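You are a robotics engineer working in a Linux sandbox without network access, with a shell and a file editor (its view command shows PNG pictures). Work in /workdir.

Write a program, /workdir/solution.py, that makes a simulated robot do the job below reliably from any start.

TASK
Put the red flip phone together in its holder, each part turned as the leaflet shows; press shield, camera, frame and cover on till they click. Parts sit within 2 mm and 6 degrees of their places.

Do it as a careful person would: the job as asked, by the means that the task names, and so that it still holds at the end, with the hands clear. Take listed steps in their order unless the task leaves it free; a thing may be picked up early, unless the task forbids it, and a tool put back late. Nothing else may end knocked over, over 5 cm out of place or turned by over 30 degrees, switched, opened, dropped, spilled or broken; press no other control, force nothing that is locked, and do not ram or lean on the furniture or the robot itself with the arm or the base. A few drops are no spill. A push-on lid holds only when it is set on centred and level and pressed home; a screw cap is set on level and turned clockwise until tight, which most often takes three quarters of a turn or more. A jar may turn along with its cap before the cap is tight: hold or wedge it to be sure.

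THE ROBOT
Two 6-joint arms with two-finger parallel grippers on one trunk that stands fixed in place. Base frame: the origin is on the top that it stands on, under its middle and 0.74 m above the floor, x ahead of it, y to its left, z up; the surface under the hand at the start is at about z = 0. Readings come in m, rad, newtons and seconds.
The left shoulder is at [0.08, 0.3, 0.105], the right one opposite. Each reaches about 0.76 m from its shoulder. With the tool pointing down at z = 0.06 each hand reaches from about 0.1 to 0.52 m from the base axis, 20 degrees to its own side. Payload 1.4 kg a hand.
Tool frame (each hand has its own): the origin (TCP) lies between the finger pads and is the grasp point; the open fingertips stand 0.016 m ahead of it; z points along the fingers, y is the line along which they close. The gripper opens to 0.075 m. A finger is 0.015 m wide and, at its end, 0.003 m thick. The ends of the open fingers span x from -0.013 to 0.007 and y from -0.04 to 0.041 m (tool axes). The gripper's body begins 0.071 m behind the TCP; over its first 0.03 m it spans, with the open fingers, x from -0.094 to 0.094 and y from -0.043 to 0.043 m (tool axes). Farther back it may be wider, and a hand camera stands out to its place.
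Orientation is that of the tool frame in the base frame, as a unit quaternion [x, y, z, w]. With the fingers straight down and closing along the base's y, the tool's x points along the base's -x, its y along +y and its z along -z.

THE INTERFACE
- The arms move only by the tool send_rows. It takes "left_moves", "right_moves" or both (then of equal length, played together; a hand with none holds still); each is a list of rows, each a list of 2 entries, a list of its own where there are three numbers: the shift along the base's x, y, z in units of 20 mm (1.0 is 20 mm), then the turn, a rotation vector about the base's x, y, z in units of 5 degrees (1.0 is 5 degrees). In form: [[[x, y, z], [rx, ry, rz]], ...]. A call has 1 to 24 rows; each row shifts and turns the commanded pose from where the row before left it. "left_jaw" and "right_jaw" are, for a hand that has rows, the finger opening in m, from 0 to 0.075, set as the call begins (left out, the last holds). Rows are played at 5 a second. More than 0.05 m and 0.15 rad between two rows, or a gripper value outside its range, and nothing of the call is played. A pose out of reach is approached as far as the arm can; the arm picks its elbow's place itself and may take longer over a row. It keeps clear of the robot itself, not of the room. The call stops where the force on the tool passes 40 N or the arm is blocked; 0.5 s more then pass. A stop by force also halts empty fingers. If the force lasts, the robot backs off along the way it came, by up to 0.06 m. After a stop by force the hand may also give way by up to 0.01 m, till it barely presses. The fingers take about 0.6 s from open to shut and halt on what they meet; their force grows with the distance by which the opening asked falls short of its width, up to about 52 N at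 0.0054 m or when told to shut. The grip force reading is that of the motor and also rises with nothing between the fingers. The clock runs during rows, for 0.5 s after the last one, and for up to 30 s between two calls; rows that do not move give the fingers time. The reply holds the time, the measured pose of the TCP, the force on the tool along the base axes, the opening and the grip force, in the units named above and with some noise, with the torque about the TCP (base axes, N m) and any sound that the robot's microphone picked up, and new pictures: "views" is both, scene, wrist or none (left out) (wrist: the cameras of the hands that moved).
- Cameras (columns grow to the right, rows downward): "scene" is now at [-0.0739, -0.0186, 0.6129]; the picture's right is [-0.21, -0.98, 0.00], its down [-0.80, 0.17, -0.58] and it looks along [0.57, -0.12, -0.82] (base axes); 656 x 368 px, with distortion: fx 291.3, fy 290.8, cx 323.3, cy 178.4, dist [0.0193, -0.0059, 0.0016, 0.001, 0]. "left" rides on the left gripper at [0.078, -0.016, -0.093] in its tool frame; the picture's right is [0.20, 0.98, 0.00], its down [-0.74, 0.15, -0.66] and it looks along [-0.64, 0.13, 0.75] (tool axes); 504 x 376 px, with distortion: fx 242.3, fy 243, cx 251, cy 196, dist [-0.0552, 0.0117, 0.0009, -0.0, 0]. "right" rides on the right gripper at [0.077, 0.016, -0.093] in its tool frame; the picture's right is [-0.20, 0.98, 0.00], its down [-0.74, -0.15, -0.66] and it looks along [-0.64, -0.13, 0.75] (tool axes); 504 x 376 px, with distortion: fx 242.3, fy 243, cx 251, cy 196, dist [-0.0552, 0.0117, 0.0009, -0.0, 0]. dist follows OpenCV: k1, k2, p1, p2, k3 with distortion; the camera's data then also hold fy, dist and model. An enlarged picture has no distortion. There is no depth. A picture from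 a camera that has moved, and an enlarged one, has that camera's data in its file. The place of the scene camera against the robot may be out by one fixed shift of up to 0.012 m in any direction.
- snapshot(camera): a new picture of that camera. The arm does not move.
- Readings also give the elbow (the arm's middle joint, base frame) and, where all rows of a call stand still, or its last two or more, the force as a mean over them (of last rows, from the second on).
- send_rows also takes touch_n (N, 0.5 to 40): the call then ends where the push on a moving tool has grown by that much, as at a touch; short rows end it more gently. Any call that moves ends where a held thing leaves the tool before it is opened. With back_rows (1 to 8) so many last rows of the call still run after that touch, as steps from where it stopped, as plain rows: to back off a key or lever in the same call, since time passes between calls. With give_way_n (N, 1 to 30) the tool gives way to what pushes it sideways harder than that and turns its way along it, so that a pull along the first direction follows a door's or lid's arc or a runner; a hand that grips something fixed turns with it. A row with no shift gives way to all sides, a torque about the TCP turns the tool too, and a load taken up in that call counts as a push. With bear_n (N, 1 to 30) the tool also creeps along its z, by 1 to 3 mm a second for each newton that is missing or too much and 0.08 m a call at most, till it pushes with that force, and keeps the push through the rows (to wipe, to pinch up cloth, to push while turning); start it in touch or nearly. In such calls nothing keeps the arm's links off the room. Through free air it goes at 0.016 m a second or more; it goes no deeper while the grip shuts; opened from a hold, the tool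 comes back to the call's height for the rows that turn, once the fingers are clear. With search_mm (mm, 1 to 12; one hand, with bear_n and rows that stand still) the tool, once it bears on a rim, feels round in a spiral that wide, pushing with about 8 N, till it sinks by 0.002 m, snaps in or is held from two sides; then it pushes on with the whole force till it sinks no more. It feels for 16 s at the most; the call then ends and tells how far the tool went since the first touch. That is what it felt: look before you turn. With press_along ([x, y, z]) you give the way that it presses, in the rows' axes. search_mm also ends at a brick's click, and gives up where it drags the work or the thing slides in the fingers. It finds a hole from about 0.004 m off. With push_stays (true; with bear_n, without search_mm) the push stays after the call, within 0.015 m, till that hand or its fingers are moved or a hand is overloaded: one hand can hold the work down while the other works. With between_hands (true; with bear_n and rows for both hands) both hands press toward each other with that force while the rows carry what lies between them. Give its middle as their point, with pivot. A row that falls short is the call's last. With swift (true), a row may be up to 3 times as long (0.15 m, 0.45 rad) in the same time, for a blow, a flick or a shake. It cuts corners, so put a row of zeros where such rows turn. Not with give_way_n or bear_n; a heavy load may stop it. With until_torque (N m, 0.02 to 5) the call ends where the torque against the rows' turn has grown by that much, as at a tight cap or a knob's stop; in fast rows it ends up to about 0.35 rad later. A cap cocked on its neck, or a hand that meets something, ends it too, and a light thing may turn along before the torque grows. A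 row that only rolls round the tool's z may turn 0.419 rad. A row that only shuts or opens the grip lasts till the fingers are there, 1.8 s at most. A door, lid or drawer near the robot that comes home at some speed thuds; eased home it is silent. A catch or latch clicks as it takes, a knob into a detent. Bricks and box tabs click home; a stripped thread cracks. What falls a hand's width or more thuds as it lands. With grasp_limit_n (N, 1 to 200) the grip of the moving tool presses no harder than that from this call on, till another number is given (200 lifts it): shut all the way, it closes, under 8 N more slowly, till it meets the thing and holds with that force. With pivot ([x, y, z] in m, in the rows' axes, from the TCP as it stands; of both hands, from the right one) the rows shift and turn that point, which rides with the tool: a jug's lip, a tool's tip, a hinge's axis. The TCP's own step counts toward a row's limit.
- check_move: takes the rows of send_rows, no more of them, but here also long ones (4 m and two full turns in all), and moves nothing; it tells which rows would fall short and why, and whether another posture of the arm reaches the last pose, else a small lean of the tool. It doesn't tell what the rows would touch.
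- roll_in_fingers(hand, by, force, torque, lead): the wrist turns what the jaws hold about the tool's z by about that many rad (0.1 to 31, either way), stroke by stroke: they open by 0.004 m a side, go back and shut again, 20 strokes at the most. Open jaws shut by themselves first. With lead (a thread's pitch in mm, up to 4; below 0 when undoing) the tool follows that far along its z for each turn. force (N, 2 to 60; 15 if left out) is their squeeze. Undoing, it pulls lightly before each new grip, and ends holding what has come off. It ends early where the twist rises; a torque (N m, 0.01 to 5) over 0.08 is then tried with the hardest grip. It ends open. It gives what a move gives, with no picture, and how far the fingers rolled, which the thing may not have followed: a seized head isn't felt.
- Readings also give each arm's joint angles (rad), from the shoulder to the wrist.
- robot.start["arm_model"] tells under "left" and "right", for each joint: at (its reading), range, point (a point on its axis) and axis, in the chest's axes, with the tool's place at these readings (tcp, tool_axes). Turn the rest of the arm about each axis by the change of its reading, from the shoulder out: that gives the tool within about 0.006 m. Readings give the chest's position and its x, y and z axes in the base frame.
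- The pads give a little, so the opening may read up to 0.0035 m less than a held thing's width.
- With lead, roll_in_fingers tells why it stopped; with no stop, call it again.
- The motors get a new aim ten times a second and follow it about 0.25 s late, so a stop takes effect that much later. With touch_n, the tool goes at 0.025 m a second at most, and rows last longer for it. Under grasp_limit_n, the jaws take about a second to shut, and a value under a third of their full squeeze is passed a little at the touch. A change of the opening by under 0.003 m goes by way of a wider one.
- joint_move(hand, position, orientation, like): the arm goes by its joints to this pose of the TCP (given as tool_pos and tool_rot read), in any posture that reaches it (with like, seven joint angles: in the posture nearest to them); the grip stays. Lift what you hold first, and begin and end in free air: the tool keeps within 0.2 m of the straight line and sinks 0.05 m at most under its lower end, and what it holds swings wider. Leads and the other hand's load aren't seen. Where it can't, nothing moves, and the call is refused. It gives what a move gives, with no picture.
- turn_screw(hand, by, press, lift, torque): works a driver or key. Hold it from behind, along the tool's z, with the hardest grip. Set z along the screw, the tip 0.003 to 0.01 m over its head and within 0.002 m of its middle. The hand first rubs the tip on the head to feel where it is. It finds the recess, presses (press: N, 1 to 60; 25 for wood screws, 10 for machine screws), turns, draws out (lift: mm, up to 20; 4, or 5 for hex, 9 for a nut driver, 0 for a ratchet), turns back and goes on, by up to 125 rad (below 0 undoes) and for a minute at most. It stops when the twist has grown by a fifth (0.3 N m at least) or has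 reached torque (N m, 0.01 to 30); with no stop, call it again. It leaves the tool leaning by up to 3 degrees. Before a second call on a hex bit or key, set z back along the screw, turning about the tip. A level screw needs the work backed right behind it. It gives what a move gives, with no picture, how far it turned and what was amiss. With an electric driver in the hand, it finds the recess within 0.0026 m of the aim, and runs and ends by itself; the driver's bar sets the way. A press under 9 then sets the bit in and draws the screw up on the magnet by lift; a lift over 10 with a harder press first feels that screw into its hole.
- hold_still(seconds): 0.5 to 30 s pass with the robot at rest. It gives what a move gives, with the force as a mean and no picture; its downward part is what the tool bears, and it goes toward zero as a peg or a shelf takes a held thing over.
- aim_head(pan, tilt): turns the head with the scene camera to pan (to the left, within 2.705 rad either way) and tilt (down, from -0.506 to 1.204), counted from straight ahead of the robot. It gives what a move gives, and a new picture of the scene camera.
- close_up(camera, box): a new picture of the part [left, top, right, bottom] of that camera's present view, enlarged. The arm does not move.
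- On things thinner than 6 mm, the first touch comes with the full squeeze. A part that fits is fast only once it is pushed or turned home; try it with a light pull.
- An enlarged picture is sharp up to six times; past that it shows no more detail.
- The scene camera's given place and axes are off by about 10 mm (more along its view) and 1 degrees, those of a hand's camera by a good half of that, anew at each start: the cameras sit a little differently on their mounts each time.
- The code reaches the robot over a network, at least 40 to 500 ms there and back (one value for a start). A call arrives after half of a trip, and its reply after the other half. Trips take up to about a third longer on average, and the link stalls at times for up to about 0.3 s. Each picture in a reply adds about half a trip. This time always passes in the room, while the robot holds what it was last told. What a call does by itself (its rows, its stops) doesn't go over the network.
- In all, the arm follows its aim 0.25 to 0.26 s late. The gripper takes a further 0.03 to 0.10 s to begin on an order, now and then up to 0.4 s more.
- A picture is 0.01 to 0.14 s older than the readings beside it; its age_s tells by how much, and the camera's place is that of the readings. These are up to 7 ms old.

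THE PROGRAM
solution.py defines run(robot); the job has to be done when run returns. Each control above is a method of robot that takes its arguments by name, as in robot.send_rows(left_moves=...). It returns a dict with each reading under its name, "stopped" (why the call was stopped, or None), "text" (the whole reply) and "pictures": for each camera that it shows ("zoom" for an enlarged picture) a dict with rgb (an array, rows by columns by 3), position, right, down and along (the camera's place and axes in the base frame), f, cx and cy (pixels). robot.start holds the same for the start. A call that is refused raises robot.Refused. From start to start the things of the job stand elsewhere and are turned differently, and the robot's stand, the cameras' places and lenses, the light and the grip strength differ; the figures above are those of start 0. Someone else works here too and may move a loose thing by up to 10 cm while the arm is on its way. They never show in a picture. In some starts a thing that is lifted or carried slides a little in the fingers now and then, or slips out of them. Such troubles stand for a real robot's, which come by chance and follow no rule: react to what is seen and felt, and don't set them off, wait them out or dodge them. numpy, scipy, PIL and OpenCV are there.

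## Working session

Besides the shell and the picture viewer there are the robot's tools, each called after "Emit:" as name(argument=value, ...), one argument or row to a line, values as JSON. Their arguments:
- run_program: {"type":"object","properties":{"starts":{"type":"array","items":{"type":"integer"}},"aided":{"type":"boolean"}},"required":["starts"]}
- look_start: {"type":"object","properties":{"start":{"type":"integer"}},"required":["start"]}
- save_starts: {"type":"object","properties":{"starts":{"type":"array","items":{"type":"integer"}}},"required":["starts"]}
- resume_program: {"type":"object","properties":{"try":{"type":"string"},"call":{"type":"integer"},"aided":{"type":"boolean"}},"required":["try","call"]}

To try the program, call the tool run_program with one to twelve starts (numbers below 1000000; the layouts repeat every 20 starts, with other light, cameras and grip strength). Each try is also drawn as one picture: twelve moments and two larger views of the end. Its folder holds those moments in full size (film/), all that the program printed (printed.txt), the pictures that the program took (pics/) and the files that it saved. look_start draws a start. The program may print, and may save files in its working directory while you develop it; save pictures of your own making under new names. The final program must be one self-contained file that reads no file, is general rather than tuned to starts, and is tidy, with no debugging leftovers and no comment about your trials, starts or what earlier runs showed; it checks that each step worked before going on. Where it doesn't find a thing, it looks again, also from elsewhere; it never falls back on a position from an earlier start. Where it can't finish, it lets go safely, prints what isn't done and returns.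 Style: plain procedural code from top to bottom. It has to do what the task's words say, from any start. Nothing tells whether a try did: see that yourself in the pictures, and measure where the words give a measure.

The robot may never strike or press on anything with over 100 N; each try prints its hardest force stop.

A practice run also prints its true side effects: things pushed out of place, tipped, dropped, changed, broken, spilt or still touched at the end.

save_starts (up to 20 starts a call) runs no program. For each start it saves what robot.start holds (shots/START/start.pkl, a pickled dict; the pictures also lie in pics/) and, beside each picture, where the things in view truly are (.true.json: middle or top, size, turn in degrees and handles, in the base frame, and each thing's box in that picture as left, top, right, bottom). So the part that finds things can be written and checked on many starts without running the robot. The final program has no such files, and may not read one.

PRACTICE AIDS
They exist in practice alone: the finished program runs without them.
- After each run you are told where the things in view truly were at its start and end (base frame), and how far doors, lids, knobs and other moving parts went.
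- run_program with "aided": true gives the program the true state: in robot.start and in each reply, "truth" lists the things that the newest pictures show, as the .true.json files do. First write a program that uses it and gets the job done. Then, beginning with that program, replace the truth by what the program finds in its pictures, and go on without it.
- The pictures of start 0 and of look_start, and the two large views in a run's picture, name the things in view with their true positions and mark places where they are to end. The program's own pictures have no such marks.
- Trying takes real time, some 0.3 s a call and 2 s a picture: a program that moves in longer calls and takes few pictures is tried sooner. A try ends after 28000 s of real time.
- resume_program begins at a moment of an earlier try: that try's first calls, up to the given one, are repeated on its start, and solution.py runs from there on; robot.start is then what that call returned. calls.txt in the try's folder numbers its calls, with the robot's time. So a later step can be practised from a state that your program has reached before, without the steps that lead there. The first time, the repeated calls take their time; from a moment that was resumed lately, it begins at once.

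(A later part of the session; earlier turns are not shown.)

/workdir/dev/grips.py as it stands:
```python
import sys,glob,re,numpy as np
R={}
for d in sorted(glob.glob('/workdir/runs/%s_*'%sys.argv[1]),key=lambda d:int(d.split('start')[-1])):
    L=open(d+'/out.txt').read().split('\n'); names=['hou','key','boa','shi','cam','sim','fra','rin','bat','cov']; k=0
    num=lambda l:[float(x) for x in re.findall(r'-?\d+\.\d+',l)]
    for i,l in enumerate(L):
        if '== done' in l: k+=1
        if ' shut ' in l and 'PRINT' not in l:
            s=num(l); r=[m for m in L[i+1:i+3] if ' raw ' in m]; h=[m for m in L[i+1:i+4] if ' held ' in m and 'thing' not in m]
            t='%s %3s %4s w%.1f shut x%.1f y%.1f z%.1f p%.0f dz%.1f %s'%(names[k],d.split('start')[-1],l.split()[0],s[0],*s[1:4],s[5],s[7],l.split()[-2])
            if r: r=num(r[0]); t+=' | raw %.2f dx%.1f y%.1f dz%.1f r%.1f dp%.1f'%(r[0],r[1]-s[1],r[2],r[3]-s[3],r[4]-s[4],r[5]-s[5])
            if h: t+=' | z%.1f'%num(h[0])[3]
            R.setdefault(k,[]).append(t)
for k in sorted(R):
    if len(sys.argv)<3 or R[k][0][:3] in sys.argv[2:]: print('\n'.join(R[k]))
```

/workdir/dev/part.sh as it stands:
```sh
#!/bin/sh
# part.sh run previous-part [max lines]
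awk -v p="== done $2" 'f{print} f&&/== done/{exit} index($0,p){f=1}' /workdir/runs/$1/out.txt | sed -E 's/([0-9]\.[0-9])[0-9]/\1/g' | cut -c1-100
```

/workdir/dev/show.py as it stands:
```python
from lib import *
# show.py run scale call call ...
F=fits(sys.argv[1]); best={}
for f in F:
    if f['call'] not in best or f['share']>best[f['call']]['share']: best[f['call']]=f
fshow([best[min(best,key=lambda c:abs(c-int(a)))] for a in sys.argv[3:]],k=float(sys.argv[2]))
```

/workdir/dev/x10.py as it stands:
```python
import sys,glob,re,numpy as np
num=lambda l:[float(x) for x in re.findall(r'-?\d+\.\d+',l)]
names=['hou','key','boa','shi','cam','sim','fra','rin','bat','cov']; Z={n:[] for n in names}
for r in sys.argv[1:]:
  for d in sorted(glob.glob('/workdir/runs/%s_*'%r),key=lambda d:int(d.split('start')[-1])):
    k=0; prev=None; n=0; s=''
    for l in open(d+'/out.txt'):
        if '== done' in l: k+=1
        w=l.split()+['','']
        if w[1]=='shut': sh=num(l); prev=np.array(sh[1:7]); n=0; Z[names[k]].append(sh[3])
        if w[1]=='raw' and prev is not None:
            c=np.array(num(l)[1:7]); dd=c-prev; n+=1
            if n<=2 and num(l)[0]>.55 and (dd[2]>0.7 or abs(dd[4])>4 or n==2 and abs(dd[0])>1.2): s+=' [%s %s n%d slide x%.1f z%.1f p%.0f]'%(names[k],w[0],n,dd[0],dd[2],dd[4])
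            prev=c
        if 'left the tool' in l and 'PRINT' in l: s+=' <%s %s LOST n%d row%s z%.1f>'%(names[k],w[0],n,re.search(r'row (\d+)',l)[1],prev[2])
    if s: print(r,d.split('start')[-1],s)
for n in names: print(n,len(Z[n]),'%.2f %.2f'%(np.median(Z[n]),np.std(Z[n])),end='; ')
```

```bash
cd /workdir/dev && python3 grips.py 037 | cut -c1-130
```

```text
hou  90   74 w51.7 shut x-3.8 y1.0 z3.1 p-4 dz-1.3 Fz3 | raw 0.72 dx0.3 y0.2 dz0.4 r0.2 dp0.2
hou  91   62 w51.7 shut x-4.4 y-1.0 z2.7 p-4 dz-1.4 Fz0 | raw 0.82 dx0.5 y0.2 dz-0.3 r0.0 dp0.1
hou  92   69 w51.4 shut x-1.0 y-0.9 z6.3 p-21 dz1.9 Fz2 | raw 0.81 dx-0.5 y0.1 dz0.8 r-0.1 dp0.0
hou  93   77 w51.8 shut x-2.7 y-0.2 z1.7 p-6 dz-2.4 Fz0 | raw 0.75 dx-0.5 y0.1 dz-0.3 r0.1 dp0.1
hou  94   64 w51.6 shut x-2.5 y1.0 z1.6 p-4 dz-2.2 Fz2 | raw 0.79 dx-0.1 y0.2 dz0.1 r0.1 dp0.1
hou  95   83 w51.7 shut x-2.4 y1.0 z2.4 p-4 dz-1.4 Fz0 | raw 0.61 dx-1.3 y0.1 dz-0.9 r-0.1 dp-0.1
hou  96   73 w51.5 shut x3.9 y0.2 z3.1 p1 dz-0.8 Fz0 | raw 0.76 dx0.2 y-0.1 dz-0.0 r-0.1 dp0.1
hou  96   98 w51.5 shut x-2.7 y1.5 z3.1 p-10 dz-1.1 Fz1 | raw 0.79 dx0.5 y0.2 dz-0.0 r-0.1 dp0.2
hou  97   65 w51.8 shut x-3.5 y0.2 z2.3 p-4 dz-1.1 Fz0 | raw 0.79 dx0.8 y0.2 dz-0.2 r0.0 dp0.0
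hou  98   70 w51.7 shut x-2.5 y0.7 z3.7 p-8 dz-0.6 Fz0 | raw 0.78 dx-0.7 y0.1 dz2.3 r0.1 dp0.2
hou  99   76 w51.8 shut x3.9 y-0.3 z3.0 p1 dz-0.8 Fz2 | raw 0.83 dx0.5 y-0.2 dz0.0 r-0.2 dp0.1
hou  99  104 w51.5 shut x-3.5 y1.1 z3.1 p-5 dz-1.2 Fz1 | raw 0.82 dx1.0 y0.1 dz-0.0 r0.0 dp0.2
hou 103   74 w51.7 shut x-2.6 y-0.3 z3.0 p-3 dz-0.8 Fz1 | raw 0.80 dx-0.5 y0.0 dz0.2 r0.0 dp0.1
hou 104   64 w51.7 shut x-2.4 y-0.5 z2.3 p-4 dz-1.3 Fz0 | raw 0.79 dx-0.5 y0.1 dz-0.3 r0.1 dp0.0
key  90  103 w41.0 shut x-3.7 y1.1 z1.1 p-4 dz-1.0 Fz1 | raw 0.94 dx-0.2 y-0.0 dz-0.5 r-1.7 dp0.4
key  91   95 w41.3 shut x-3.5 y-0.8 z0.9 p-4 dz-0.9 Fz-0 | raw 0.91 dx0.2 y0.2 dz-1.0 r2.4 dp0.3
key  91  130 w41.3 shut x-2.7 y0.6 z0.4 p-4 dz-1.4 Fz1 | raw 0.95 dx-0.4 y-0.0 dz-0.1 r-1.0 dp0.4
key  92  106 w41.5 shut x-4.5 y1.4 z0.1 p-4 dz-1.4 Fz0 | raw 0.88 dx-0.4 y0.1 dz-0.8 r2.2 dp0.4
key  93  111 w41.3 shut x-4.1 y0.4 z0.9 p-4 dz-1.2 Fz-0 | raw 0.86 dx-0.1 y0.3 dz-0.4 r0.6 dp0.7
key  93  199 w51.8 shut x-3.9 y-0.9 z0.7 p-4 dz-1.6 Fz3
key  93  289 w48.6 shut x-4.7 y-1.2 z0.8 p-4 dz-0.8 Fz9
key  94   94 w41.2 shut x-2.7 y0.6 z-0.1 p-4 dz-1.7 Fz0 | raw 0.92 dx-0.7 y0.1 dz-0.3 r0.2 dp0.3
key  95  114 w41.0 shut x-4.3 y0.9 z-0.2 p-4 dz-1.6 Fz-1 | raw 0.90 dx-0.6 y0.0 dz-0.1 r-1.9 dp0.5
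key  96  130 w41.4 shut x-3.7 y1.1 z0.6 p-4 dz-1.0 Fz0 | raw 0.91 dx-0.4 y0.1 dz-0.8 r2.1 dp0.3
key  97   97 w41.3 shut x-5.4 y0.7 z1.1 p-4 dz-0.7 Fz-1 | raw 0.96 dx0.5 y0.0 dz-0.2 r-2.6 dp0.2
key  98  102 w41.4 shut x-3.1 y-0.1 z1.4 p-4 dz-0.6 Fz2 | raw 0.92 dx-0.4 y0.1 dz-0.2 r0.2 dp0.2
key  99  134 w41.3 shut x-3.4 y-0.4 z0.3 p-12 dz-1.2 Fz-0 | raw 0.87 dx0.8 y0.0 dz0.3 r-0.3 dp0.2
key 103  109 w41.3 shut x-4.2 y0.8 z1.5 p-10 dz-0.5 Fz-0 | raw 0.88 dx-0.4 y-0.0 dz-0.6 r-2.8 dp0.3
key 104  100 w41.1 shut x-4.4 y0.3 z0.7 p-4 dz-0.9 Fz0 | raw 0.95 dx-0.0 y0.1 dz-0.3 r-0.4 dp0.1
key 104  182 w50.2 shut x-3.5 y-1.6 z0.6 p-4 dz-0.9 Fz0
boa  90  150 w45.2 shut x-4.2 y-0.7 z-2.0 p-4 dz-1.1 Fz0 | raw 0.76 dx0.9 y0.1 dz-0.7 r0.3 dp0.1
boa  91  173 w45.1 shut x-3.6 y0.6 z-1.5 p-4 dz-1.1 Fz-0 | raw 0.79 dx0.3 y0.0 dz-0.6 r-0.9 dp0.1
boa  92  162 w45.4 shut x-5.5 y0.7 z-2.6 p-4 dz-2.2 Fz1 | raw 0.79 dx-0.2 y0.2 dz-0.9 r0.2 dp0.2
boa  93  306 w45.4 shut x-3.8 y0.1 z-1.6 p-4 dz-1.4 Fz-1 | raw 0.74 dx0.1 y0.2 dz-0.6 r-0.3 dp0.3
boa  94  137 w45.6 shut x-3.7 y-0.2 z-2.3 p-4 dz-2.0 Fz1 | raw 0.80 dx-0.5 y0.2 dz-0.3 r-0.3 dp0.2
boa  95  161 w45.2 shut x-2.1 y0.0 z-2.2 p-4 dz-1.6 Fz0 | raw 0.73 dx-0.4 y0.3 dz-0.4 r0.2 dp0.2
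boa  96  186 w45.4 shut x-4.2 y0.5 z-2.0 p-4 dz-1.3 Fz-1 | raw 0.84 dx-0.0 y0.0 dz-0.6 r-0.6 dp0.2
boa  97  126 w45.1 shut x-4.0 y-1.6 z-0.8 p-4 dz-0.3 Fz1 | raw 0.82 dx0.6 y0.3 dz-0.5 r0.8 dp0.1
boa  98  138 w45.3 shut x-4.9 y0.9 z-1.5 p-4 dz-1.2 Fz0 | raw 0.81 dx-0.2 y-0.0 dz-0.9 r-1.6 dp0.1
boa  99  174 w45.1 shut x-2.5 y0.6 z-1.1 p-14 dz-0.6 Fz0 | raw 0.72 dx0.8 y0.1 dz-1.0 r-1.0 dp0.2
boa 103  145 w45.3 shut x-2.8 y-0.0 z-1.5 p-10 dz-0.9 Fz1 | raw 0.78 dx-0.0 y0.2 dz-0.3 r0.4 dp0.2
boa 104  238 w45.3 shut x-2.5 y0.4 z-1.7 p-4 dz-1.2 Fz0 | raw 0.82 dx-0.6 y0.2 dz-0.7 r-0.1 dp0.2
shi  90  205 w22.0 shut x-4.0 y-0.4 z-0.6 p-4 dz-2.5 Fz-1 | raw 1.00 dx-0.4 y0.0 dz-1.0 r-2.0 dp0.5
shi  91  230 w22.2 shut x-2.2 y0.8 z2.1 p-5 dz-0.0 Fz0 | raw 1.00 dx-0.4 y0.0 dz-1.5 r-2.9 dp0.5
shi  92  227 w22.2 shut x-4.4 y-0.4 z1.2 p-14 dz-1.7 Fz1 | raw 1.00 dx0.0 y0.2 dz-1.6 r3.5 dp0.7
shi  93  366 w22.1 shut x-3.4 y0.8 z0.6 p-12 dz-1.8 Fz0 | raw 1.00 dx-0.6 y-0.1 dz-0.7 r-0.1 dp0.7
shi  94  194 w22.0 shut x-1.9 y-3.1 z6.7 p-17 dz3.6 Fz-2 | raw 1.00 dx-2.6 y-0.1 dz-5.4 r0.0 dp0.5
shi  95  202 w22.0 shut x-4.3 y0.1 z1.5 p-18 dz-0.9 Fz1 | raw 1.00 dx1.0 y-0.0 dz-0.8 r-1.7 dp0.3
shi  96  216 w22.1 shut x-2.3 y0.7 z1.5 p-16 dz-0.6 Fz-0 | raw 1.00 dx-0.1 y-0.0 dz-0.8 r-2.1 dp0.3
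shi  97  186 w19.2 shut x-4.2 y-0.6 z1.1 p-18 dz-0.7 Fz-2
shi  97  199 w22.0 shut x-2.6 y0.3 z3.2 p-18 dz1.2 Fz-2 | raw 1.00 dx-3.3 y0.1 dz-2.4 r1.0 dp1.3
shi  98  181 w22.1 shut x-4.4 y-0.7 z0.6 p-10 dz-1.4 Fz3 | raw 1.00 dx1.2 y-0.0 dz-0.6 r-0.3 dp0.0
shi  99  233 w22.1 shut x-3.2 y-0.9 z0.8 p-4 dz-1.7 Fz2 | raw 0.93 dx-0.1 y0.1 dz-1.0 r3.4 dp0.6
shi 103  199 w22.2 shut x-2.8 y-0.5 z1.1 p-4 dz-0.8 Fz2 | raw 1.00 dx-0.4 y0.0 dz-0.9 r-0.3 dp0.3
shi 104  277 w22.0 shut x-4.0 y-0.9 z0.5 p-10 dz-1.4 Fz0 | raw 1.00 dx0.1 y-0.1 dz-0.7 r-0.2 dp0.9
cam  90  267 w10.3 shut x-3.8 y-1.2 z0.8 p-4 dz-2.7 Fz-1 | raw 1.00 dx-0.6 y0.1 dz-1.5 r-2.6 dp0.3
cam  91  283 w10.2 shut x-2.9 y-0.6 z1.6 p-4 dz-1.5 Fz1 | raw 1.00 dx-0.7 y0.2 dz-1.1 r1.1 dp0.4
cam  92  259 w10.2 shut x-2.0 y-0.2 z2.0 p-14 dz-1.9 Fz1 | raw 1.00 dx-0.8 y0.2 dz-0.9 r-0.1 dp0.6
cam  93  420 w10.2 shut x-4.3 y-0.8 z0.5 p-12 dz-2.7 Fz0 | raw 1.00 dx-1.3 y-0.1 dz-1.3 r-2.5 dp0.5
cam  94  225 w10.0 shut x-3.7 y-0.5 z3.1 p-22 dz-0.2 Fz2 | raw 0.98 dx-0.4 y0.1 dz0.1 r-1.1 dp0.4
cam  95  234 w9.9 shut x-3.6 y-0.4 z2.8 p-18 dz-0.3 Fz1 | raw 1.00 dx-2.2 y0.2 dz-1.7 r-5.2 dp0.8
cam  95  283 w9.9 shut x-4.6 y0.5 z3.2 p-11 dz-0.8 Fz2 | raw 1.00 dx1.0 y-0.1 dz-1.2 r1.6 dp1.0
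cam  96  257 w10.1 shut x-3.2 y1.9 z2.7 p-14 dz-1.3 Fz-0 | raw 1.00 dx-2.5 y0.2 dz-0.6 r-4.7 dp0.9
cam  97  233 w10.1 shut x-3.0 y1.0 z3.0 p-18 dz-0.5 Fz0 | raw 1.00 dx-1.3 y0.1 dz-1.5 r-3.0 dp1.0
cam  98  215 w9.9 shut x-0.1 y1.5 z3.2 p-10 dz-1.1 Fz1 | raw 1.00 dx-2.7 y0.1 dz-1.6 r-3.4 dp1.1
cam  99  265 w10.2 shut x-3.7 y0.9 z2.3 p-4 dz-1.6 Fz1 | raw 1.00 dx-0.1 y0.1 dz-0.3 r1.1 dp0.0
cam 103  229 w9.9 shut x-2.1 y0.1 z3.0 p-4 dz-0.5 Fz5 | raw 0.31 dx1.5 y6.6 dz0.3 r-1.4 dp0.0
cam 103  288 w13.9 shut x-4.2 y0.9 z4.3 p-5 dz-1.0 Fz12
cam 104  312 w9.9 shut x-3.0 y1.2 z3.4 p-10 dz-0.6 Fz-0 | raw 1.00 dx-1.5 y0.0 dz-2.3 r-3.5 dp1.0
sim  90  318 w14.8 shut x-4.0 y-0.8 z-4.5 p-4 dz-2.1 Fz0 | raw 0.85 dx-1.5 y0.5 dz-0.9 r1.4 dp1.9
sim  91  342 w14.6 shut x-2.2 y1.1 z-3.1 p-4 dz-1.2 Fz4 | raw 0.89 dx-0.5 y-0.3 dz-1.0 r-5.6 dp1.3
sim  91  501 w10.6 shut x-6.0 y4.2 z-1.4 p-4 dz-1.7 Fz6
sim  92  313 w14.8 shut x-5.1 y-0.5 z-4.6 p-8 dz-2.2 Fz1 | raw 1.00 dx-0.5 y-0.2 dz-0.6 r-2.9 dp0.8
sim  93  480 w14.1 shut x-3.2 y-1.1 z-4.0 p-6 dz-1.5 Fz0 | raw 0.96 dx-2.9 y1.6 dz-1.7 r13.7 dp2.0
sim  93  551 w14.4 shut x-3.5 y-3.8 z-0.8 p-4 dz-0.7 Fz8 | raw 1.00 dx0.5 y0.2 dz-1.1 r4.3 dp0.0
sim  94  264 w14.8 shut x-4.0 y-0.6 z-4.2 p-18 dz-2.5 Fz2 | raw 0.87 dx-0.2 y0.4 dz-0.6 r2.1 dp1.4
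sim  95  342 w14.4 shut x-2.9 y-0.0 z-2.6 p-12 dz-1.0 Fz1 | raw 0.91 dx-0.5 y-0.3 dz-0.8 r-4.5 dp1.0
sim  96  313 w14.6 shut x-2.7 y1.2 z-3.2 p-8 dz-0.8 Fz1 | raw 1.00 dx-1.9 y-0.1 dz-1.6 r-0.7 dp0.8
sim  97  290 w14.3 shut x-4.0 y-1.5 z-4.5 p-12 dz-2.4 Fz1 | raw 1.00 dx-0.9 y0.1 dz-0.7 r-0.5 dp0.8
sim  98  268 w14.5 shut x-3.5 y1.0 z-3.4 p-4 dz-0.7 Fz2 | raw 0.99 dx0.5 y-0.1 dz-0.2 r-5.4 dp0.5
sim  99  311 w14.4 shut x-2.9 y-0.5 z-3.0 p-4 dz-1.3 Fz0 | raw 1.00 dx-0.8 y0.8 dz-0.6 r9.7 dp1.3
sim 103  329 w14.7 shut x-4.0 y-0.3 z-5.6 p-4 dz-3.2 Fz2 | raw 0.93 dx-0.5 y-0.1 dz-0.6 r-0.7 dp1.2
sim 104  365 w14.7 shut x-2.1 y1.1 z-2.5 p-4 dz-0.8 Fz0 | raw 1.00 dx-0.6 y-0.1 dz-0.6 r-2.6 dp0.8
fra  90  379 w51.3 shut x-0.4 y0.0 z1.3 p0 dz-2.5 Fz0 | raw 0.96 dx0.0 y-0.1 dz-0.4 r0.1 dp0.1
fra  90  407 w51.3 shut x-0.5 y0.8 z1.1 p-4 dz-1.9 Fz-0 | raw 0.96 dx0.3 y0.1 dz0.4 r-0.0 dp0.1
fra  91  529 w51.0 shut x-1.3 y1.4 z3.1 p1 dz-0.7 Fz0 | raw 0.98 dx0.4 y-0.1 dz-0.2 r11.3 dp-1.3
fra  91  557 w51.2 shut x-0.1 y-0.6 z1.6 p-4 dz-1.5 Fz1 | raw 0.96 dx-0.6 y0.1 dz-0.2 r-0.1 dp0.1
fra  92  377 w51.0 shut x0.9 y-0.1 z2.4 p-8 dz-0.9 Fz1 | raw 0.94 dx0.2 y0.0 dz-0.2 r-0.2 dp0.0
fra  93  601 w50.9 shut x-0.4 y0.2 z2.5 p-4 dz-0.5 Fz2 | raw 0.94 dx-0.3 y0.3 dz-0.0 r0.0 dp0.1
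fra  94  349 w51.2 shut x0.6 y1.5 z2.0 p1 dz-1.4 Fz2 | raw 0.96 dx-0.2 y-0.0 dz-0.5 r-0.5 dp-0.2
fra  94  375 w51.2 shut x1.6 y-1.1 z2.4 p-18 dz-1.1 Fz1 | raw 0.85 dx-0.2 y0.0 dz-0.4 r-0.0 dp-0.1
fra  95  398 w50.9 shut x-1.6 y-1.4 z2.8 p-4 dz-0.9 Fz0 | raw 0.90 dx0.7 y0.2 dz-0.3 r0.4 dp-0.1
fra  96  379 w51.2 shut x-0.6 y0.9 z1.5 p-4 dz-2.0 Fz4 | raw 0.93 dx-0.4 y0.1 dz-0.2 r0.2 dp0.1
fra  97  372 w51.4 shut x1.3 y-1.4 z1.8 p-14 dz-1.2 Fz2 | raw 0.84 dx0.7 y0.0 dz-0.5 r-0.1 dp-0.1
fra  98  421 w51.3 shut x0.3 y-0.6 z2.3 p-8 dz-0.9 Fz-1 | raw 0.96 dx-0.2 y0.0 dz-0.7 r-0.2 dp-0.1
fra  99  362 w51.2 shut x1.0 y-1.4 z1.4 p-3 dz-1.5 Fz-0 | raw 0.95 dx-0.4 y-0.1 dz0.3 r-0.1 dp-0.1
fra 103  389 w51.2 shut x1.3 y-0.8 z1.8 p-4 dz-1.3 Fz1 | raw 0.97 dx-1.3 y0.0 dz-0.3 r0.0 dp0.1
fra 104  440 w51.0 shut x0.2 y-0.7 z2.4 p-4 dz-0.9 Fz-0 | raw 0.91 dx-0.1 y-0.1 dz-0.2 r-0.4 dp-0.2
rin  90  461 w19.4 shut x-2.9 y0.4 z1.9 p-6 dz-1.4 Fz1 | raw 1.00 dx-1.1 y0.0 dz-1.6 r-3.6 dp0.5
rin  91  617 w19.0 shut x-1.1 y0.9 z1.7 p-8 dz-1.1 Fz0 | raw 1.00 dx-0.8 y0.1 dz-0.5 r-2.4 dp0.5
rin  91  665 w18.9 shut x-3.2 y0.1 z2.1 p-13 dz-0.9 Fz4 | raw 0.90 dx-0.1 y-0.0 dz0.0 r4.4 dp-0.7
rin  92  439 w19.0 shut x-4.8 y0.0 z0.9 p-16 dz-1.9 Fz1 | raw 1.00 dx-0.5 y0.1 dz-0.6 r-0.3 dp0.5
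rin  93  658 w18.9 shut x-1.9 y-1.0 z1.6 p-14 dz-1.1 Fz-1 | raw 1.00 dx-2.5 y0.4 dz-2.0 r8.2 dp0.7
rin  94  438 w19.2 shut x-2.6 y0.0 z1.8 p-28 dz-1.3 Fz1 | raw 0.99 dx0.9 y0.1 dz-0.2 r-0.5 dp0.1
rin  95  457 w19.0 shut x-3.3 y-0.4 z1.6 p-22 dz-0.9 Fz2
rin  95  489 w14.8 shut x-3.5 y0.2 z1.7 p-23 dz-0.2 Fz4
rin  95  500 w18.6 shut x-4.6 y-2.1 z-0.5 p-21 dz-1.7 Fz3 | raw 1.00 dx-1.0 y0.1 dz-0.4 r-0.3 dp0.5
rin  96  432 w18.8 shut x-3.0 y-0.8 z1.9 p-18 dz-0.6 Fz1 | raw 1.00 dx-0.4 y0.2 dz-0.3 r2.6 dp0.6
rin  96  538 w14.8 shut x-2.4 y1.0 z1.6 p-5 dz-1.8 Fz-1
rin  96  629 w14.6 shut x-3.0 y0.8 z0.9 p-6 dz-1.6 Fz-0
rin  97  434 w19.2 shut x-2.5 y0.0 z2.1 p-22 dz-1.1 Fz-0 | raw 1.00 dx-1.7 y0.1 dz-0.8 r-0.1 dp0.5
rin  98  494 w15.0 shut x-4.2 y0.2 z0.6 p-14 dz-2.4 Fz-0
rin  99  410 w18.9 shut x-3.2 y-1.5 z2.1 p-4 dz-0.8 Fz-0 | raw 1.00 dx-0.6 y0.1 dz0.2 r-0.3 dp0.5
rin 103  446 w19.0 shut x-2.0 y-0.9 z3.6 p-4 dz0.5 Fz2 | raw 1.00 dx-0.3 y0.0 dz-0.4 r0.0 dp0.2
rin 104  498 w18.9 shut x-1.8 y2.2 z2.3 p-12 dz-0.7 Fz0 | raw 1.00 dx-1.0 y-0.2 dz-1.9 r-8.7 dp0.6
bat  90  503 w33.1 shut x-4.3 y0.9 z2.5 p-4 dz-1.5 Fz2 | raw 0.89 dx0.0 y0.1 dz-1.0 r-1.6 dp-0.1
bat  91  699 w33.3 shut x-3.8 y0.2 z3.8 p-4 dz-0.4 Fz2 | raw 0.94 dx-0.0 y0.1 dz-0.4 r-0.2 dp-0.0
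bat  91  728 w33.3 shut x-2.5 y1.1 z1.2 p-9 dz-4.5 Fz6 | raw 0.91 dx-0.6 y0.1 dz0.4 r-0.7 dp-0.7
bat  92  497 w33.4 shut x-3.6 y-0.2 z0.9 p-10 dz-3.1 Fz0 | raw 0.85 dx-1.1 y0.0 dz-1.1 r-1.0 dp0.1
bat  93  704 w33.0 shut x-3.3 y0.1 z4.4 p-8 dz0.2 Fz1 | raw 0.87 dx0.5 y-0.1 dz-0.3 r-0.6 dp-0.1
bat  95  563 w33.4 shut x-4.8 y-0.2 z2.0 p-14 dz-1.8 Fz0 | raw 0.87 dx0.1 y0.1 dz-1.0 r0.5 dp-0.2
bat  96  647 w33.3 shut x-4.3 y-1.5 z2.5 p-10 dz-1.2 Fz2 | raw 0.98 dx-1.0 y0.1 dz-0.6 r1.5 dp0.1
bat  97  476 w33.3 shut x-3.0 y-1.0 z2.3 p-14 dz-1.3 Fz0 | raw 0.86 dx-0.2 y0.1 dz-0.7 r1.6 dp0.1
bat  99  458 w33.3 shut x-3.4 y-0.1 z3.5 p-4 dz-0.9 Fz1 | raw 0.94 dx-0.1 y0.0 dz-0.5 r-0.6 dp0.1
bat 103  495 w33.3 shut x-3.8 y0.8 z2.4 p-4 dz-0.7 Fz-1 | raw 0.94 dx-0.7 y0.1 dz-0.1 r0.6 dp-0.1
bat 103  533 w29.4 shut x-4.1 y2.5 z9.0 p-4 dz-0.4 Fz13
bat 104  534 w33.2 shut x-4.1 y0.7 z2.1 p-6 dz-1.8 Fz-0 | raw 0.98 dx-0.5 y0.1 dz-0.6 r0.9 dp0.2
cov  90  533 w51.3 shut x-3.6 y-0.5 z1.7 p-4 dz-0.3 Fz2 | raw 0.97 dx-0.6 y0.1 dz-0.8 r1.0 dp0.1
cov  91  779 w48.3 shut x-3.9 y1.2 z0.3 p-4 dz-1.8 Fz2
cov  91  790 w51.7 shut x-4.3 y0.5 z-0.2 p-4 dz-1.1 Fz0 | raw 0.94 dx-0.6 y0.1 dz-0.7 r-0.8 dp-0.0
cov  92  539 w51.5 shut x-3.4 y0.3 z0.4 p-4 dz-1.7 Fz-0 | raw 1.00 dx0.3 y0.1 dz-0.7 r-1.5 dp0.1
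cov  93  752 w51.5 shut x-4.6 y-1.8 z0.1 p-6 dz-2.0 Fz1 | raw 0.91 dx-0.7 y0.2 dz0.0 r-0.1 dp0.2
cov  95  622 w51.7 shut x-3.2 y-0.3 z-0.5 p-4 dz-2.4 Fz2 | raw 0.99 dx-1.0 y0.2 dz-1.0 r0.7 dp0.2
cov  96  688 w51.5 shut x-5.7 y0.2 z1.2 p-4 dz-1.0 Fz-0 | raw 0.96 dx-0.1 y0.1 dz-0.1 r-0.0 dp-0.0
cov  96  711 w51.5 shut x-4.2 y0.1 z0.7 p-4 dz-1.3 Fz-0 | raw 0.86 dx-0.4 y0.2 dz-0.1 r0.3 dp-0.3
cov  97  522 w51.4 shut x-3.9 y-1.0 z0.2 p-4 dz-1.7 Fz2 | raw 0.99 dx0.1 y0.2 dz-0.3 r-0.9 dp-0.0
cov  99  492 w51.5 shut x-3.3 y-1.6 z1.6 p-16 dz-0.5 Fz-2 | raw 0.81 dx-0.4 y0.1 dz-0.8 r1.0 dp0.1
cov 104  574 w51.5 shut x-4.2 y-0.8 z-0.2 p-4 dz-1.8 Fz1 | raw 0.90 dx-0.7 y0.1 dz-0.4 r1.0 dp0.1
```

```bash
cd /workdir/dev && sh part.sh 037_start98 frame | head -30; python3 show.py 037_start98 0.8 499
```

```text
486 on rest 0.9 [-0.0 0.0 0.0 | 0.0 -0.0 -0.0] 0.8
486 on rest 0.9 [-0.0 1.8 -0.0 | 0.0 -0.0 0.0] 0.8
486 grasp right 0.0 [-3.5 0.0 2.1 | 0.0 -14.0 0.0]
487 pick 13.1 [2.8 2.6 -28.1 | -0.6 -1.8 -4.5] Fz1 s0.9
489 pick 13.1 [-0.1 -1.5 -3.7 | -0.5 -0.4 -0.4] Fz2 s0.9
489 pick 3.0 [-0.1 -1.5 -13.8 | -0.5 -0.4 -0.4] Fz2 s0.9
491 pick 3.0 [0.0 -1.2 0.6 | -0.2 -0.6 0.1] Fz1 s0.9
493 pick 3.0 [1.2 -0.4 0.0 | -0.2 -0.1 0.3] Fz0 s0.9
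494 shut 15.0 [-4.2 0.1 0.5 | -0.3 -13.9 -0.0] -2.4 Fz-0 s0.9
494 PRINT ringer: the fingers have not shut on the ringer
499 on rest 0.3 [-0.3 -0.3 -0.0 | -0.0 0.0 -0.0] 0.7
499 on rest 0.3 [-0.4 -0.4 -0.0 | -0.0 0.0 -0.0] 0.7
499 alone 0.4 [392.1 -180.1 24.8 | 3.2 3.0 -1.4]
500 closer 0.3 [389.2 -177.6 29.4 | 4.2 8.2 -1.2]
508 rest 0.8 [312.0 285.0 0.0 | 0.0 0.0 26.0]
508 rest 0.7 [418.6 -100.6 0.0 | 0.0 0.0 4.0]
508 lead 0.3 [524.1 114.1 6.0 | 0.0 0.0 73.0]
508 lead 0.3 [505.2 220.5 6.0 | 0.0 0.0 11.5]
517 rest 0.5 [312.0 285.0 0.0 | 0.0 0.0 26.5]
517 rest 0.8 [418.6 -100.6 0.0 | 0.0 0.0 4.0]
517 lead 0.3 [524.1 114.1 6.0 | 0.0 0.0 73.0]
517 lead 0.3 [505.2 220.5 6.0 | 0.0 0.0 41.5]
526 rest 0.8 [312.0 285.0 0.0 | 0.0 0.0 26.0]
526 rest 0.8 [418.6 -100.6 0.0 | 0.0 0.0 4.0]
526 lead 0.3 [524.1 114.1 6.0 | 0.0 0.0 73.0]
526 lead 0.3 [505.2 220.5 6.0 | 0.0 0.0 11.5]
526 PRINT ringer: the ringer is not to be found within reach
531 on rest 0.2 [-0.4 -0.2 -0.0 | 0.0 -0.0 0.0] 0.8
531 on rest 0.2 [0.1 -0.0 0.0 | 0.0 -0.0 -0.0] 0.8
531 alone 0.3 [396.1 -185.2 16.0 | -4.0 4.6 3.8]
```

View /workdir/tmp/a.png

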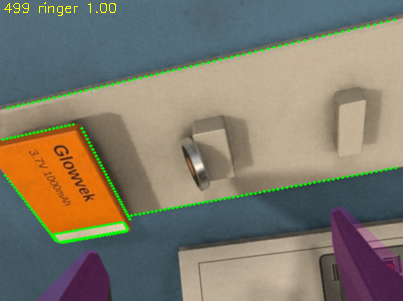

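```bash
cd /workdir/dev && python3 x10.py 037 034 2>&1 | cut -c1-160 | tail -50; cat x7.py; python3 x7.py 5 037 | cut -c1-200;  python3 x7.py 7 037 034| cut -c1-200
```

```text
037 91  <key 98 LOST n1 row10 z-0.1> [rin 621 n2 slide x-0.3 z2.2 p0] <bat 702 LOST n1 row15 z3.4>
037 92  [hou 71 n1 slide x-0.5 z0.8 p0] [shi 231 n2 slide x-0.8 z2.9 p-2]
037 95  <rin 458 LOST n0 row4 z1.6>
037 96  [rin 436 n2 slide x-0.5 z2.0 p1] <cov 691 LOST n1 row21 z1.1>
037 98  [hou 72 n1 slide x-0.7 z2.3 p0]
037 103  <cam 233 LOST n2 row1 z3.0> <bat 498 LOST n1 row7 z2.2>
037 104  <key 106 LOST n2 row5 z0.2>
034 61  [hou 49 n2 slide x-0.1 z5.9 p-0] [fra 420 n2 slide x-0.1 z2.5 p1]
034 65  <bat 506 LOST n1 row11 z2.6>
034 66  <key 81 LOST n2 row1 z-0.6> [fra 387 n2 slide x0.1 z3.1 p1]
034 68  [cam 277 n1 slide x-0.3 z1.2 p11] <bat 604 LOST n16 row8 z1.4>
034 79  [cov 601 n2 slide x1.6 z-0.6 p1]
hou 28 2.94 0.86; key 29 0.58 0.40; boa 24 -1.60 0.51; shi 25 1.13 1.40; cam 28 2.46 0.97; sim 27 -2.52 1.30; fra 30 2.38 0.51; rin 29 1.67 0.90; bat 24 2.60 1.
import sys,glob,re
num=lambda l:[float(x) for x in re.findall(r'-?\d+\.\d+',l)]
K=int(sys.argv[1])
for r in sys.argv[2:]:
  for d in sorted(glob.glob('/workdir/runs/%s_*'%r),key=lambda d:int(d.split('start')[-1])):
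    k=0; s=''; last=None
    for l in open(d+'/out.txt'):
        if '== done' in l: k+=1
        if k!=K: continue
        w=l.split()+['','']
        if w[1]=='set': last=l
        if w[1]=='result':
            if last: n=num(last); s+=' || set x%.1f y%.1f z%.1f w%.1f %s'%(*n[1:4],n[6],last.split()[-2]); last=None
            n=num(l); s+=' -> (%.1f %.1f %.1f r%.0f p%.0f w%.0f)'%tuple(n[1:7])
    print(r,d.split('start')[-1],s)
037 90  || set x0.0 y-0.2 z6.5 w-0.2 Fz2 -> (0.5 -0.2 0.1 r-1 p1 w0)
037 91  || set x-0.5 y-0.3 z5.5 w-0.1 Fz6 -> (-0.2 -2.5 1.2 r-7 p1 w-1) -> (0.1 -2.4 0.7 r-6 p1 w-1) -> (-0.1 -2.3 1.0 r-7 p1 w-1) -> (-0.1 -2.2 1.0 r-7 p1 w-1) -> (-0.0 -2.0 1.1 r-7 p1 w-1) -> (0.3 0
037 92  || set x0.1 y0.1 z6.6 w0.0 Fz2 -> (0.2 -1.7 1.4 r-7 p1 w-1) -> (0.3 0.5 0.3 r-1 p1 w0)
037 93  || set x0.0 y0.0 z8.9 w-0.1 Fz3 -> (-2.0 8.1 1.6 r-0 p-0 w-1) || set x-0.1 y0.3 z3.9 w-0.1 Fz8 -> (0.0 0.1 0.0 r2 p1 w-1)
037 94  || set x0.0 y0.0 z6.7 w-0.2 Fz3 -> (-1.2 0.2 0.7 r-1 p4 w-4) -> (-0.7 0.3 0.7 r-0 p4 w-3) -> (0.6 -0.2 -0.1 r-1 p1 w-1)
037 95  || set x0.3 y0.3 z5.4 w-0.2 Fz2 -> (-0.3 0.4 0.5 r-1 p1 w0)
037 96  || set x-0.3 y-0.2 z6.0 w-0.2 Fz6 -> (-1.7 -0.4 0.7 r-0 p4 w0) -> (0.5 0.5 0.4 r-1 p1 w0)
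037 97  || set x0.2 y0.3 z6.7 w-0.2 Fz2 -> (2.5 -0.1 1.1 r-1 p-3 w1) -> (1.4 -0.1 1.1 r-1 p-3 w1) -> (0.2 -0.1 -0.2 r-1 p0 w0)
037 98  || set x-0.1 y-0.1 z5.6 w-0.2 Fz1 -> (-1.4 0.3 1.1 r-1 p4 w-3) -> (-1.2 0.2 0.8 r-1 p4 w-3) -> (-1.0 0.2 0.8 r-1 p4 w-3) -> (-0.9 0.3 0.9 r-1 p4 w-3) -> (-0.7 0.2 0.8 r-1 p4 w-3) -> (-0.9 0.2 
037 99  || set x-0.4 y0.1 z6.8 w-0.1 Fz2 -> (0.4 -0.0 -0.2 r-1 p1 w-1)
037 103  || set x0.5 y0.4 z7.4 w0.1 Fz9 -> (0.4 -0.2 0.5 r-1 p1 w0)
037 104  || set x0.1 y-0.0 z5.4 w-0.2 Fz1 -> (2.9 0.4 1.1 r-1 p-3 w-0) -> (3.0 -0.4 0.7 r-1 p-3 w-1) -> (-0.6 0.5 0.3 r-1 p0 w0)
037 90  || set x0.2 y0.2 z4.5 w-0.1 Fz2 -> (-0.5 0.3 0.3 r0 p1 w0)
037 91  || set x-0.2 y0.1 z0.9 w-0.3 Fz2 -> (0.1 0.2 -0.6 r4 p-1 w0) || set x0.7 y0.2 z2.7 w-0.6 Fz1 -> (0.4 -0.1 0.1 r0 p0 w0)
037 92  || set x0.4 y-0.2 z3.7 w-0.1 Fz8 -> (-0.3 -0.4 0.2 r-0 p-0 w0)
037 93  || set x-0.2 y-0.0 z6.2 w0.1 Fz4 -> (0.4 0.1 -0.6 r0 p-0 w-0)
037 94 
037 95  -> (1.9 -0.7 1.7 r4 p13 w-0) || set x-0.1 y0.3 z4.9 w-0.0 Fz7 -> (-0.2 0.2 -0.4 r0 p-0 w-0)
037 96  || set x0.1 y-0.5 z1.1 w-0.2 Fz5 -> (-2.9 0.4 2.2 r0 p14 w0) -> (-3.1 0.4 2.4 r-0 p14 w0) -> (-2.8 0.2 2.1 r0 p14 w0) -> (-3.1 0.3 2.6 r-0 p14 w0) -> (-2.9 -0.1 2.4 r-0 p14 w0) -> (-2.6 -0.5 2
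037 97  || set x-0.3 y-0.3 z3.6 w-0.1 Fz1 -> (-0.0 -0.5 -0.3 r0 p-0 w0)
037 98 
037 99  || set x0.2 y-0.4 z3.3 w0.1 Fz5 -> (-0.9 0.5 -0.1 r0 p1 w0)
037 103  || set x0.2 y0.4 z3.9 w0.0 Fz1 -> (-0.3 -0.5 0.1 r0 p-0 w0)
037 104  || set x-0.1 y-0.3 z5.1 w-0.2 Fz3 -> (-0.2 -0.7 0.1 r-0 p-0 w0)
034 60  || set x-0.1 y-0.1 z5.5 w-0.0 Fz6 -> (-0.3 0.3 0.2 r0 p-0 w-0)
034 61  || set x0.2 y-0.0 z4.1 w-0.1 Fz4 -> (-0.1 -0.0 0.0 r0 p0 w-0)
034 64 
034 65  || set x0.1 y-0.0 z5.1 w-0.3 Fz5 -> (-0.9 -0.2 0.9 r-0 p2 w-0)
034 66  || set x-0.0 y-0.4 z4.3 w-0.2 Fz8 -> (0.2 0.2 -0.2 r0 p-0 w-0)
034 67  || set x0.2 y-0.1 z3.5 w-0.1 Fz4 -> (-0.2 0.1 -0.0 r0 p0 w-0)
034 68  || set x-0.1 y-0.4 z3.3 w0.0 Fz4 -> (0.2 -0.4 -0.3 r0 p-0 w0)
034 71  || set x-0.1 y-0.2 z3.0 w-0.1 Fz6 -> (-0.1 0.1 -0.5 r0 p-0 w-0) -> (0.2 -0.1 0.0 r0 p0 w-0)
034 72  || set x-0.2 y-0.3 z3.4 w0.5 Fz7 -> (-0.0 0.5 -0.4 r0 p-0 w-0)
034 75  || set x0.1 y0.1 z3.4 w0.1 Fz5 -> (0.3 0.4 -0.0 r0 p-0 w-0)
034 78  || set x-0.1 y0.1 z3.6 w-0.0 Fz6 -> (-0.1 0.3 -0.0 r1 p-1 w0)
034 79  || set x0.3 y0.1 z4.2 w-0.3 Fz7 -> (-0.1 1.7 1.9 r13 p0 w-0) -> (-0.1 1.7 1.9 r13 p-2 w-0) -> (0.0 -0.5 0.2 r-0 p0 w-0)
```

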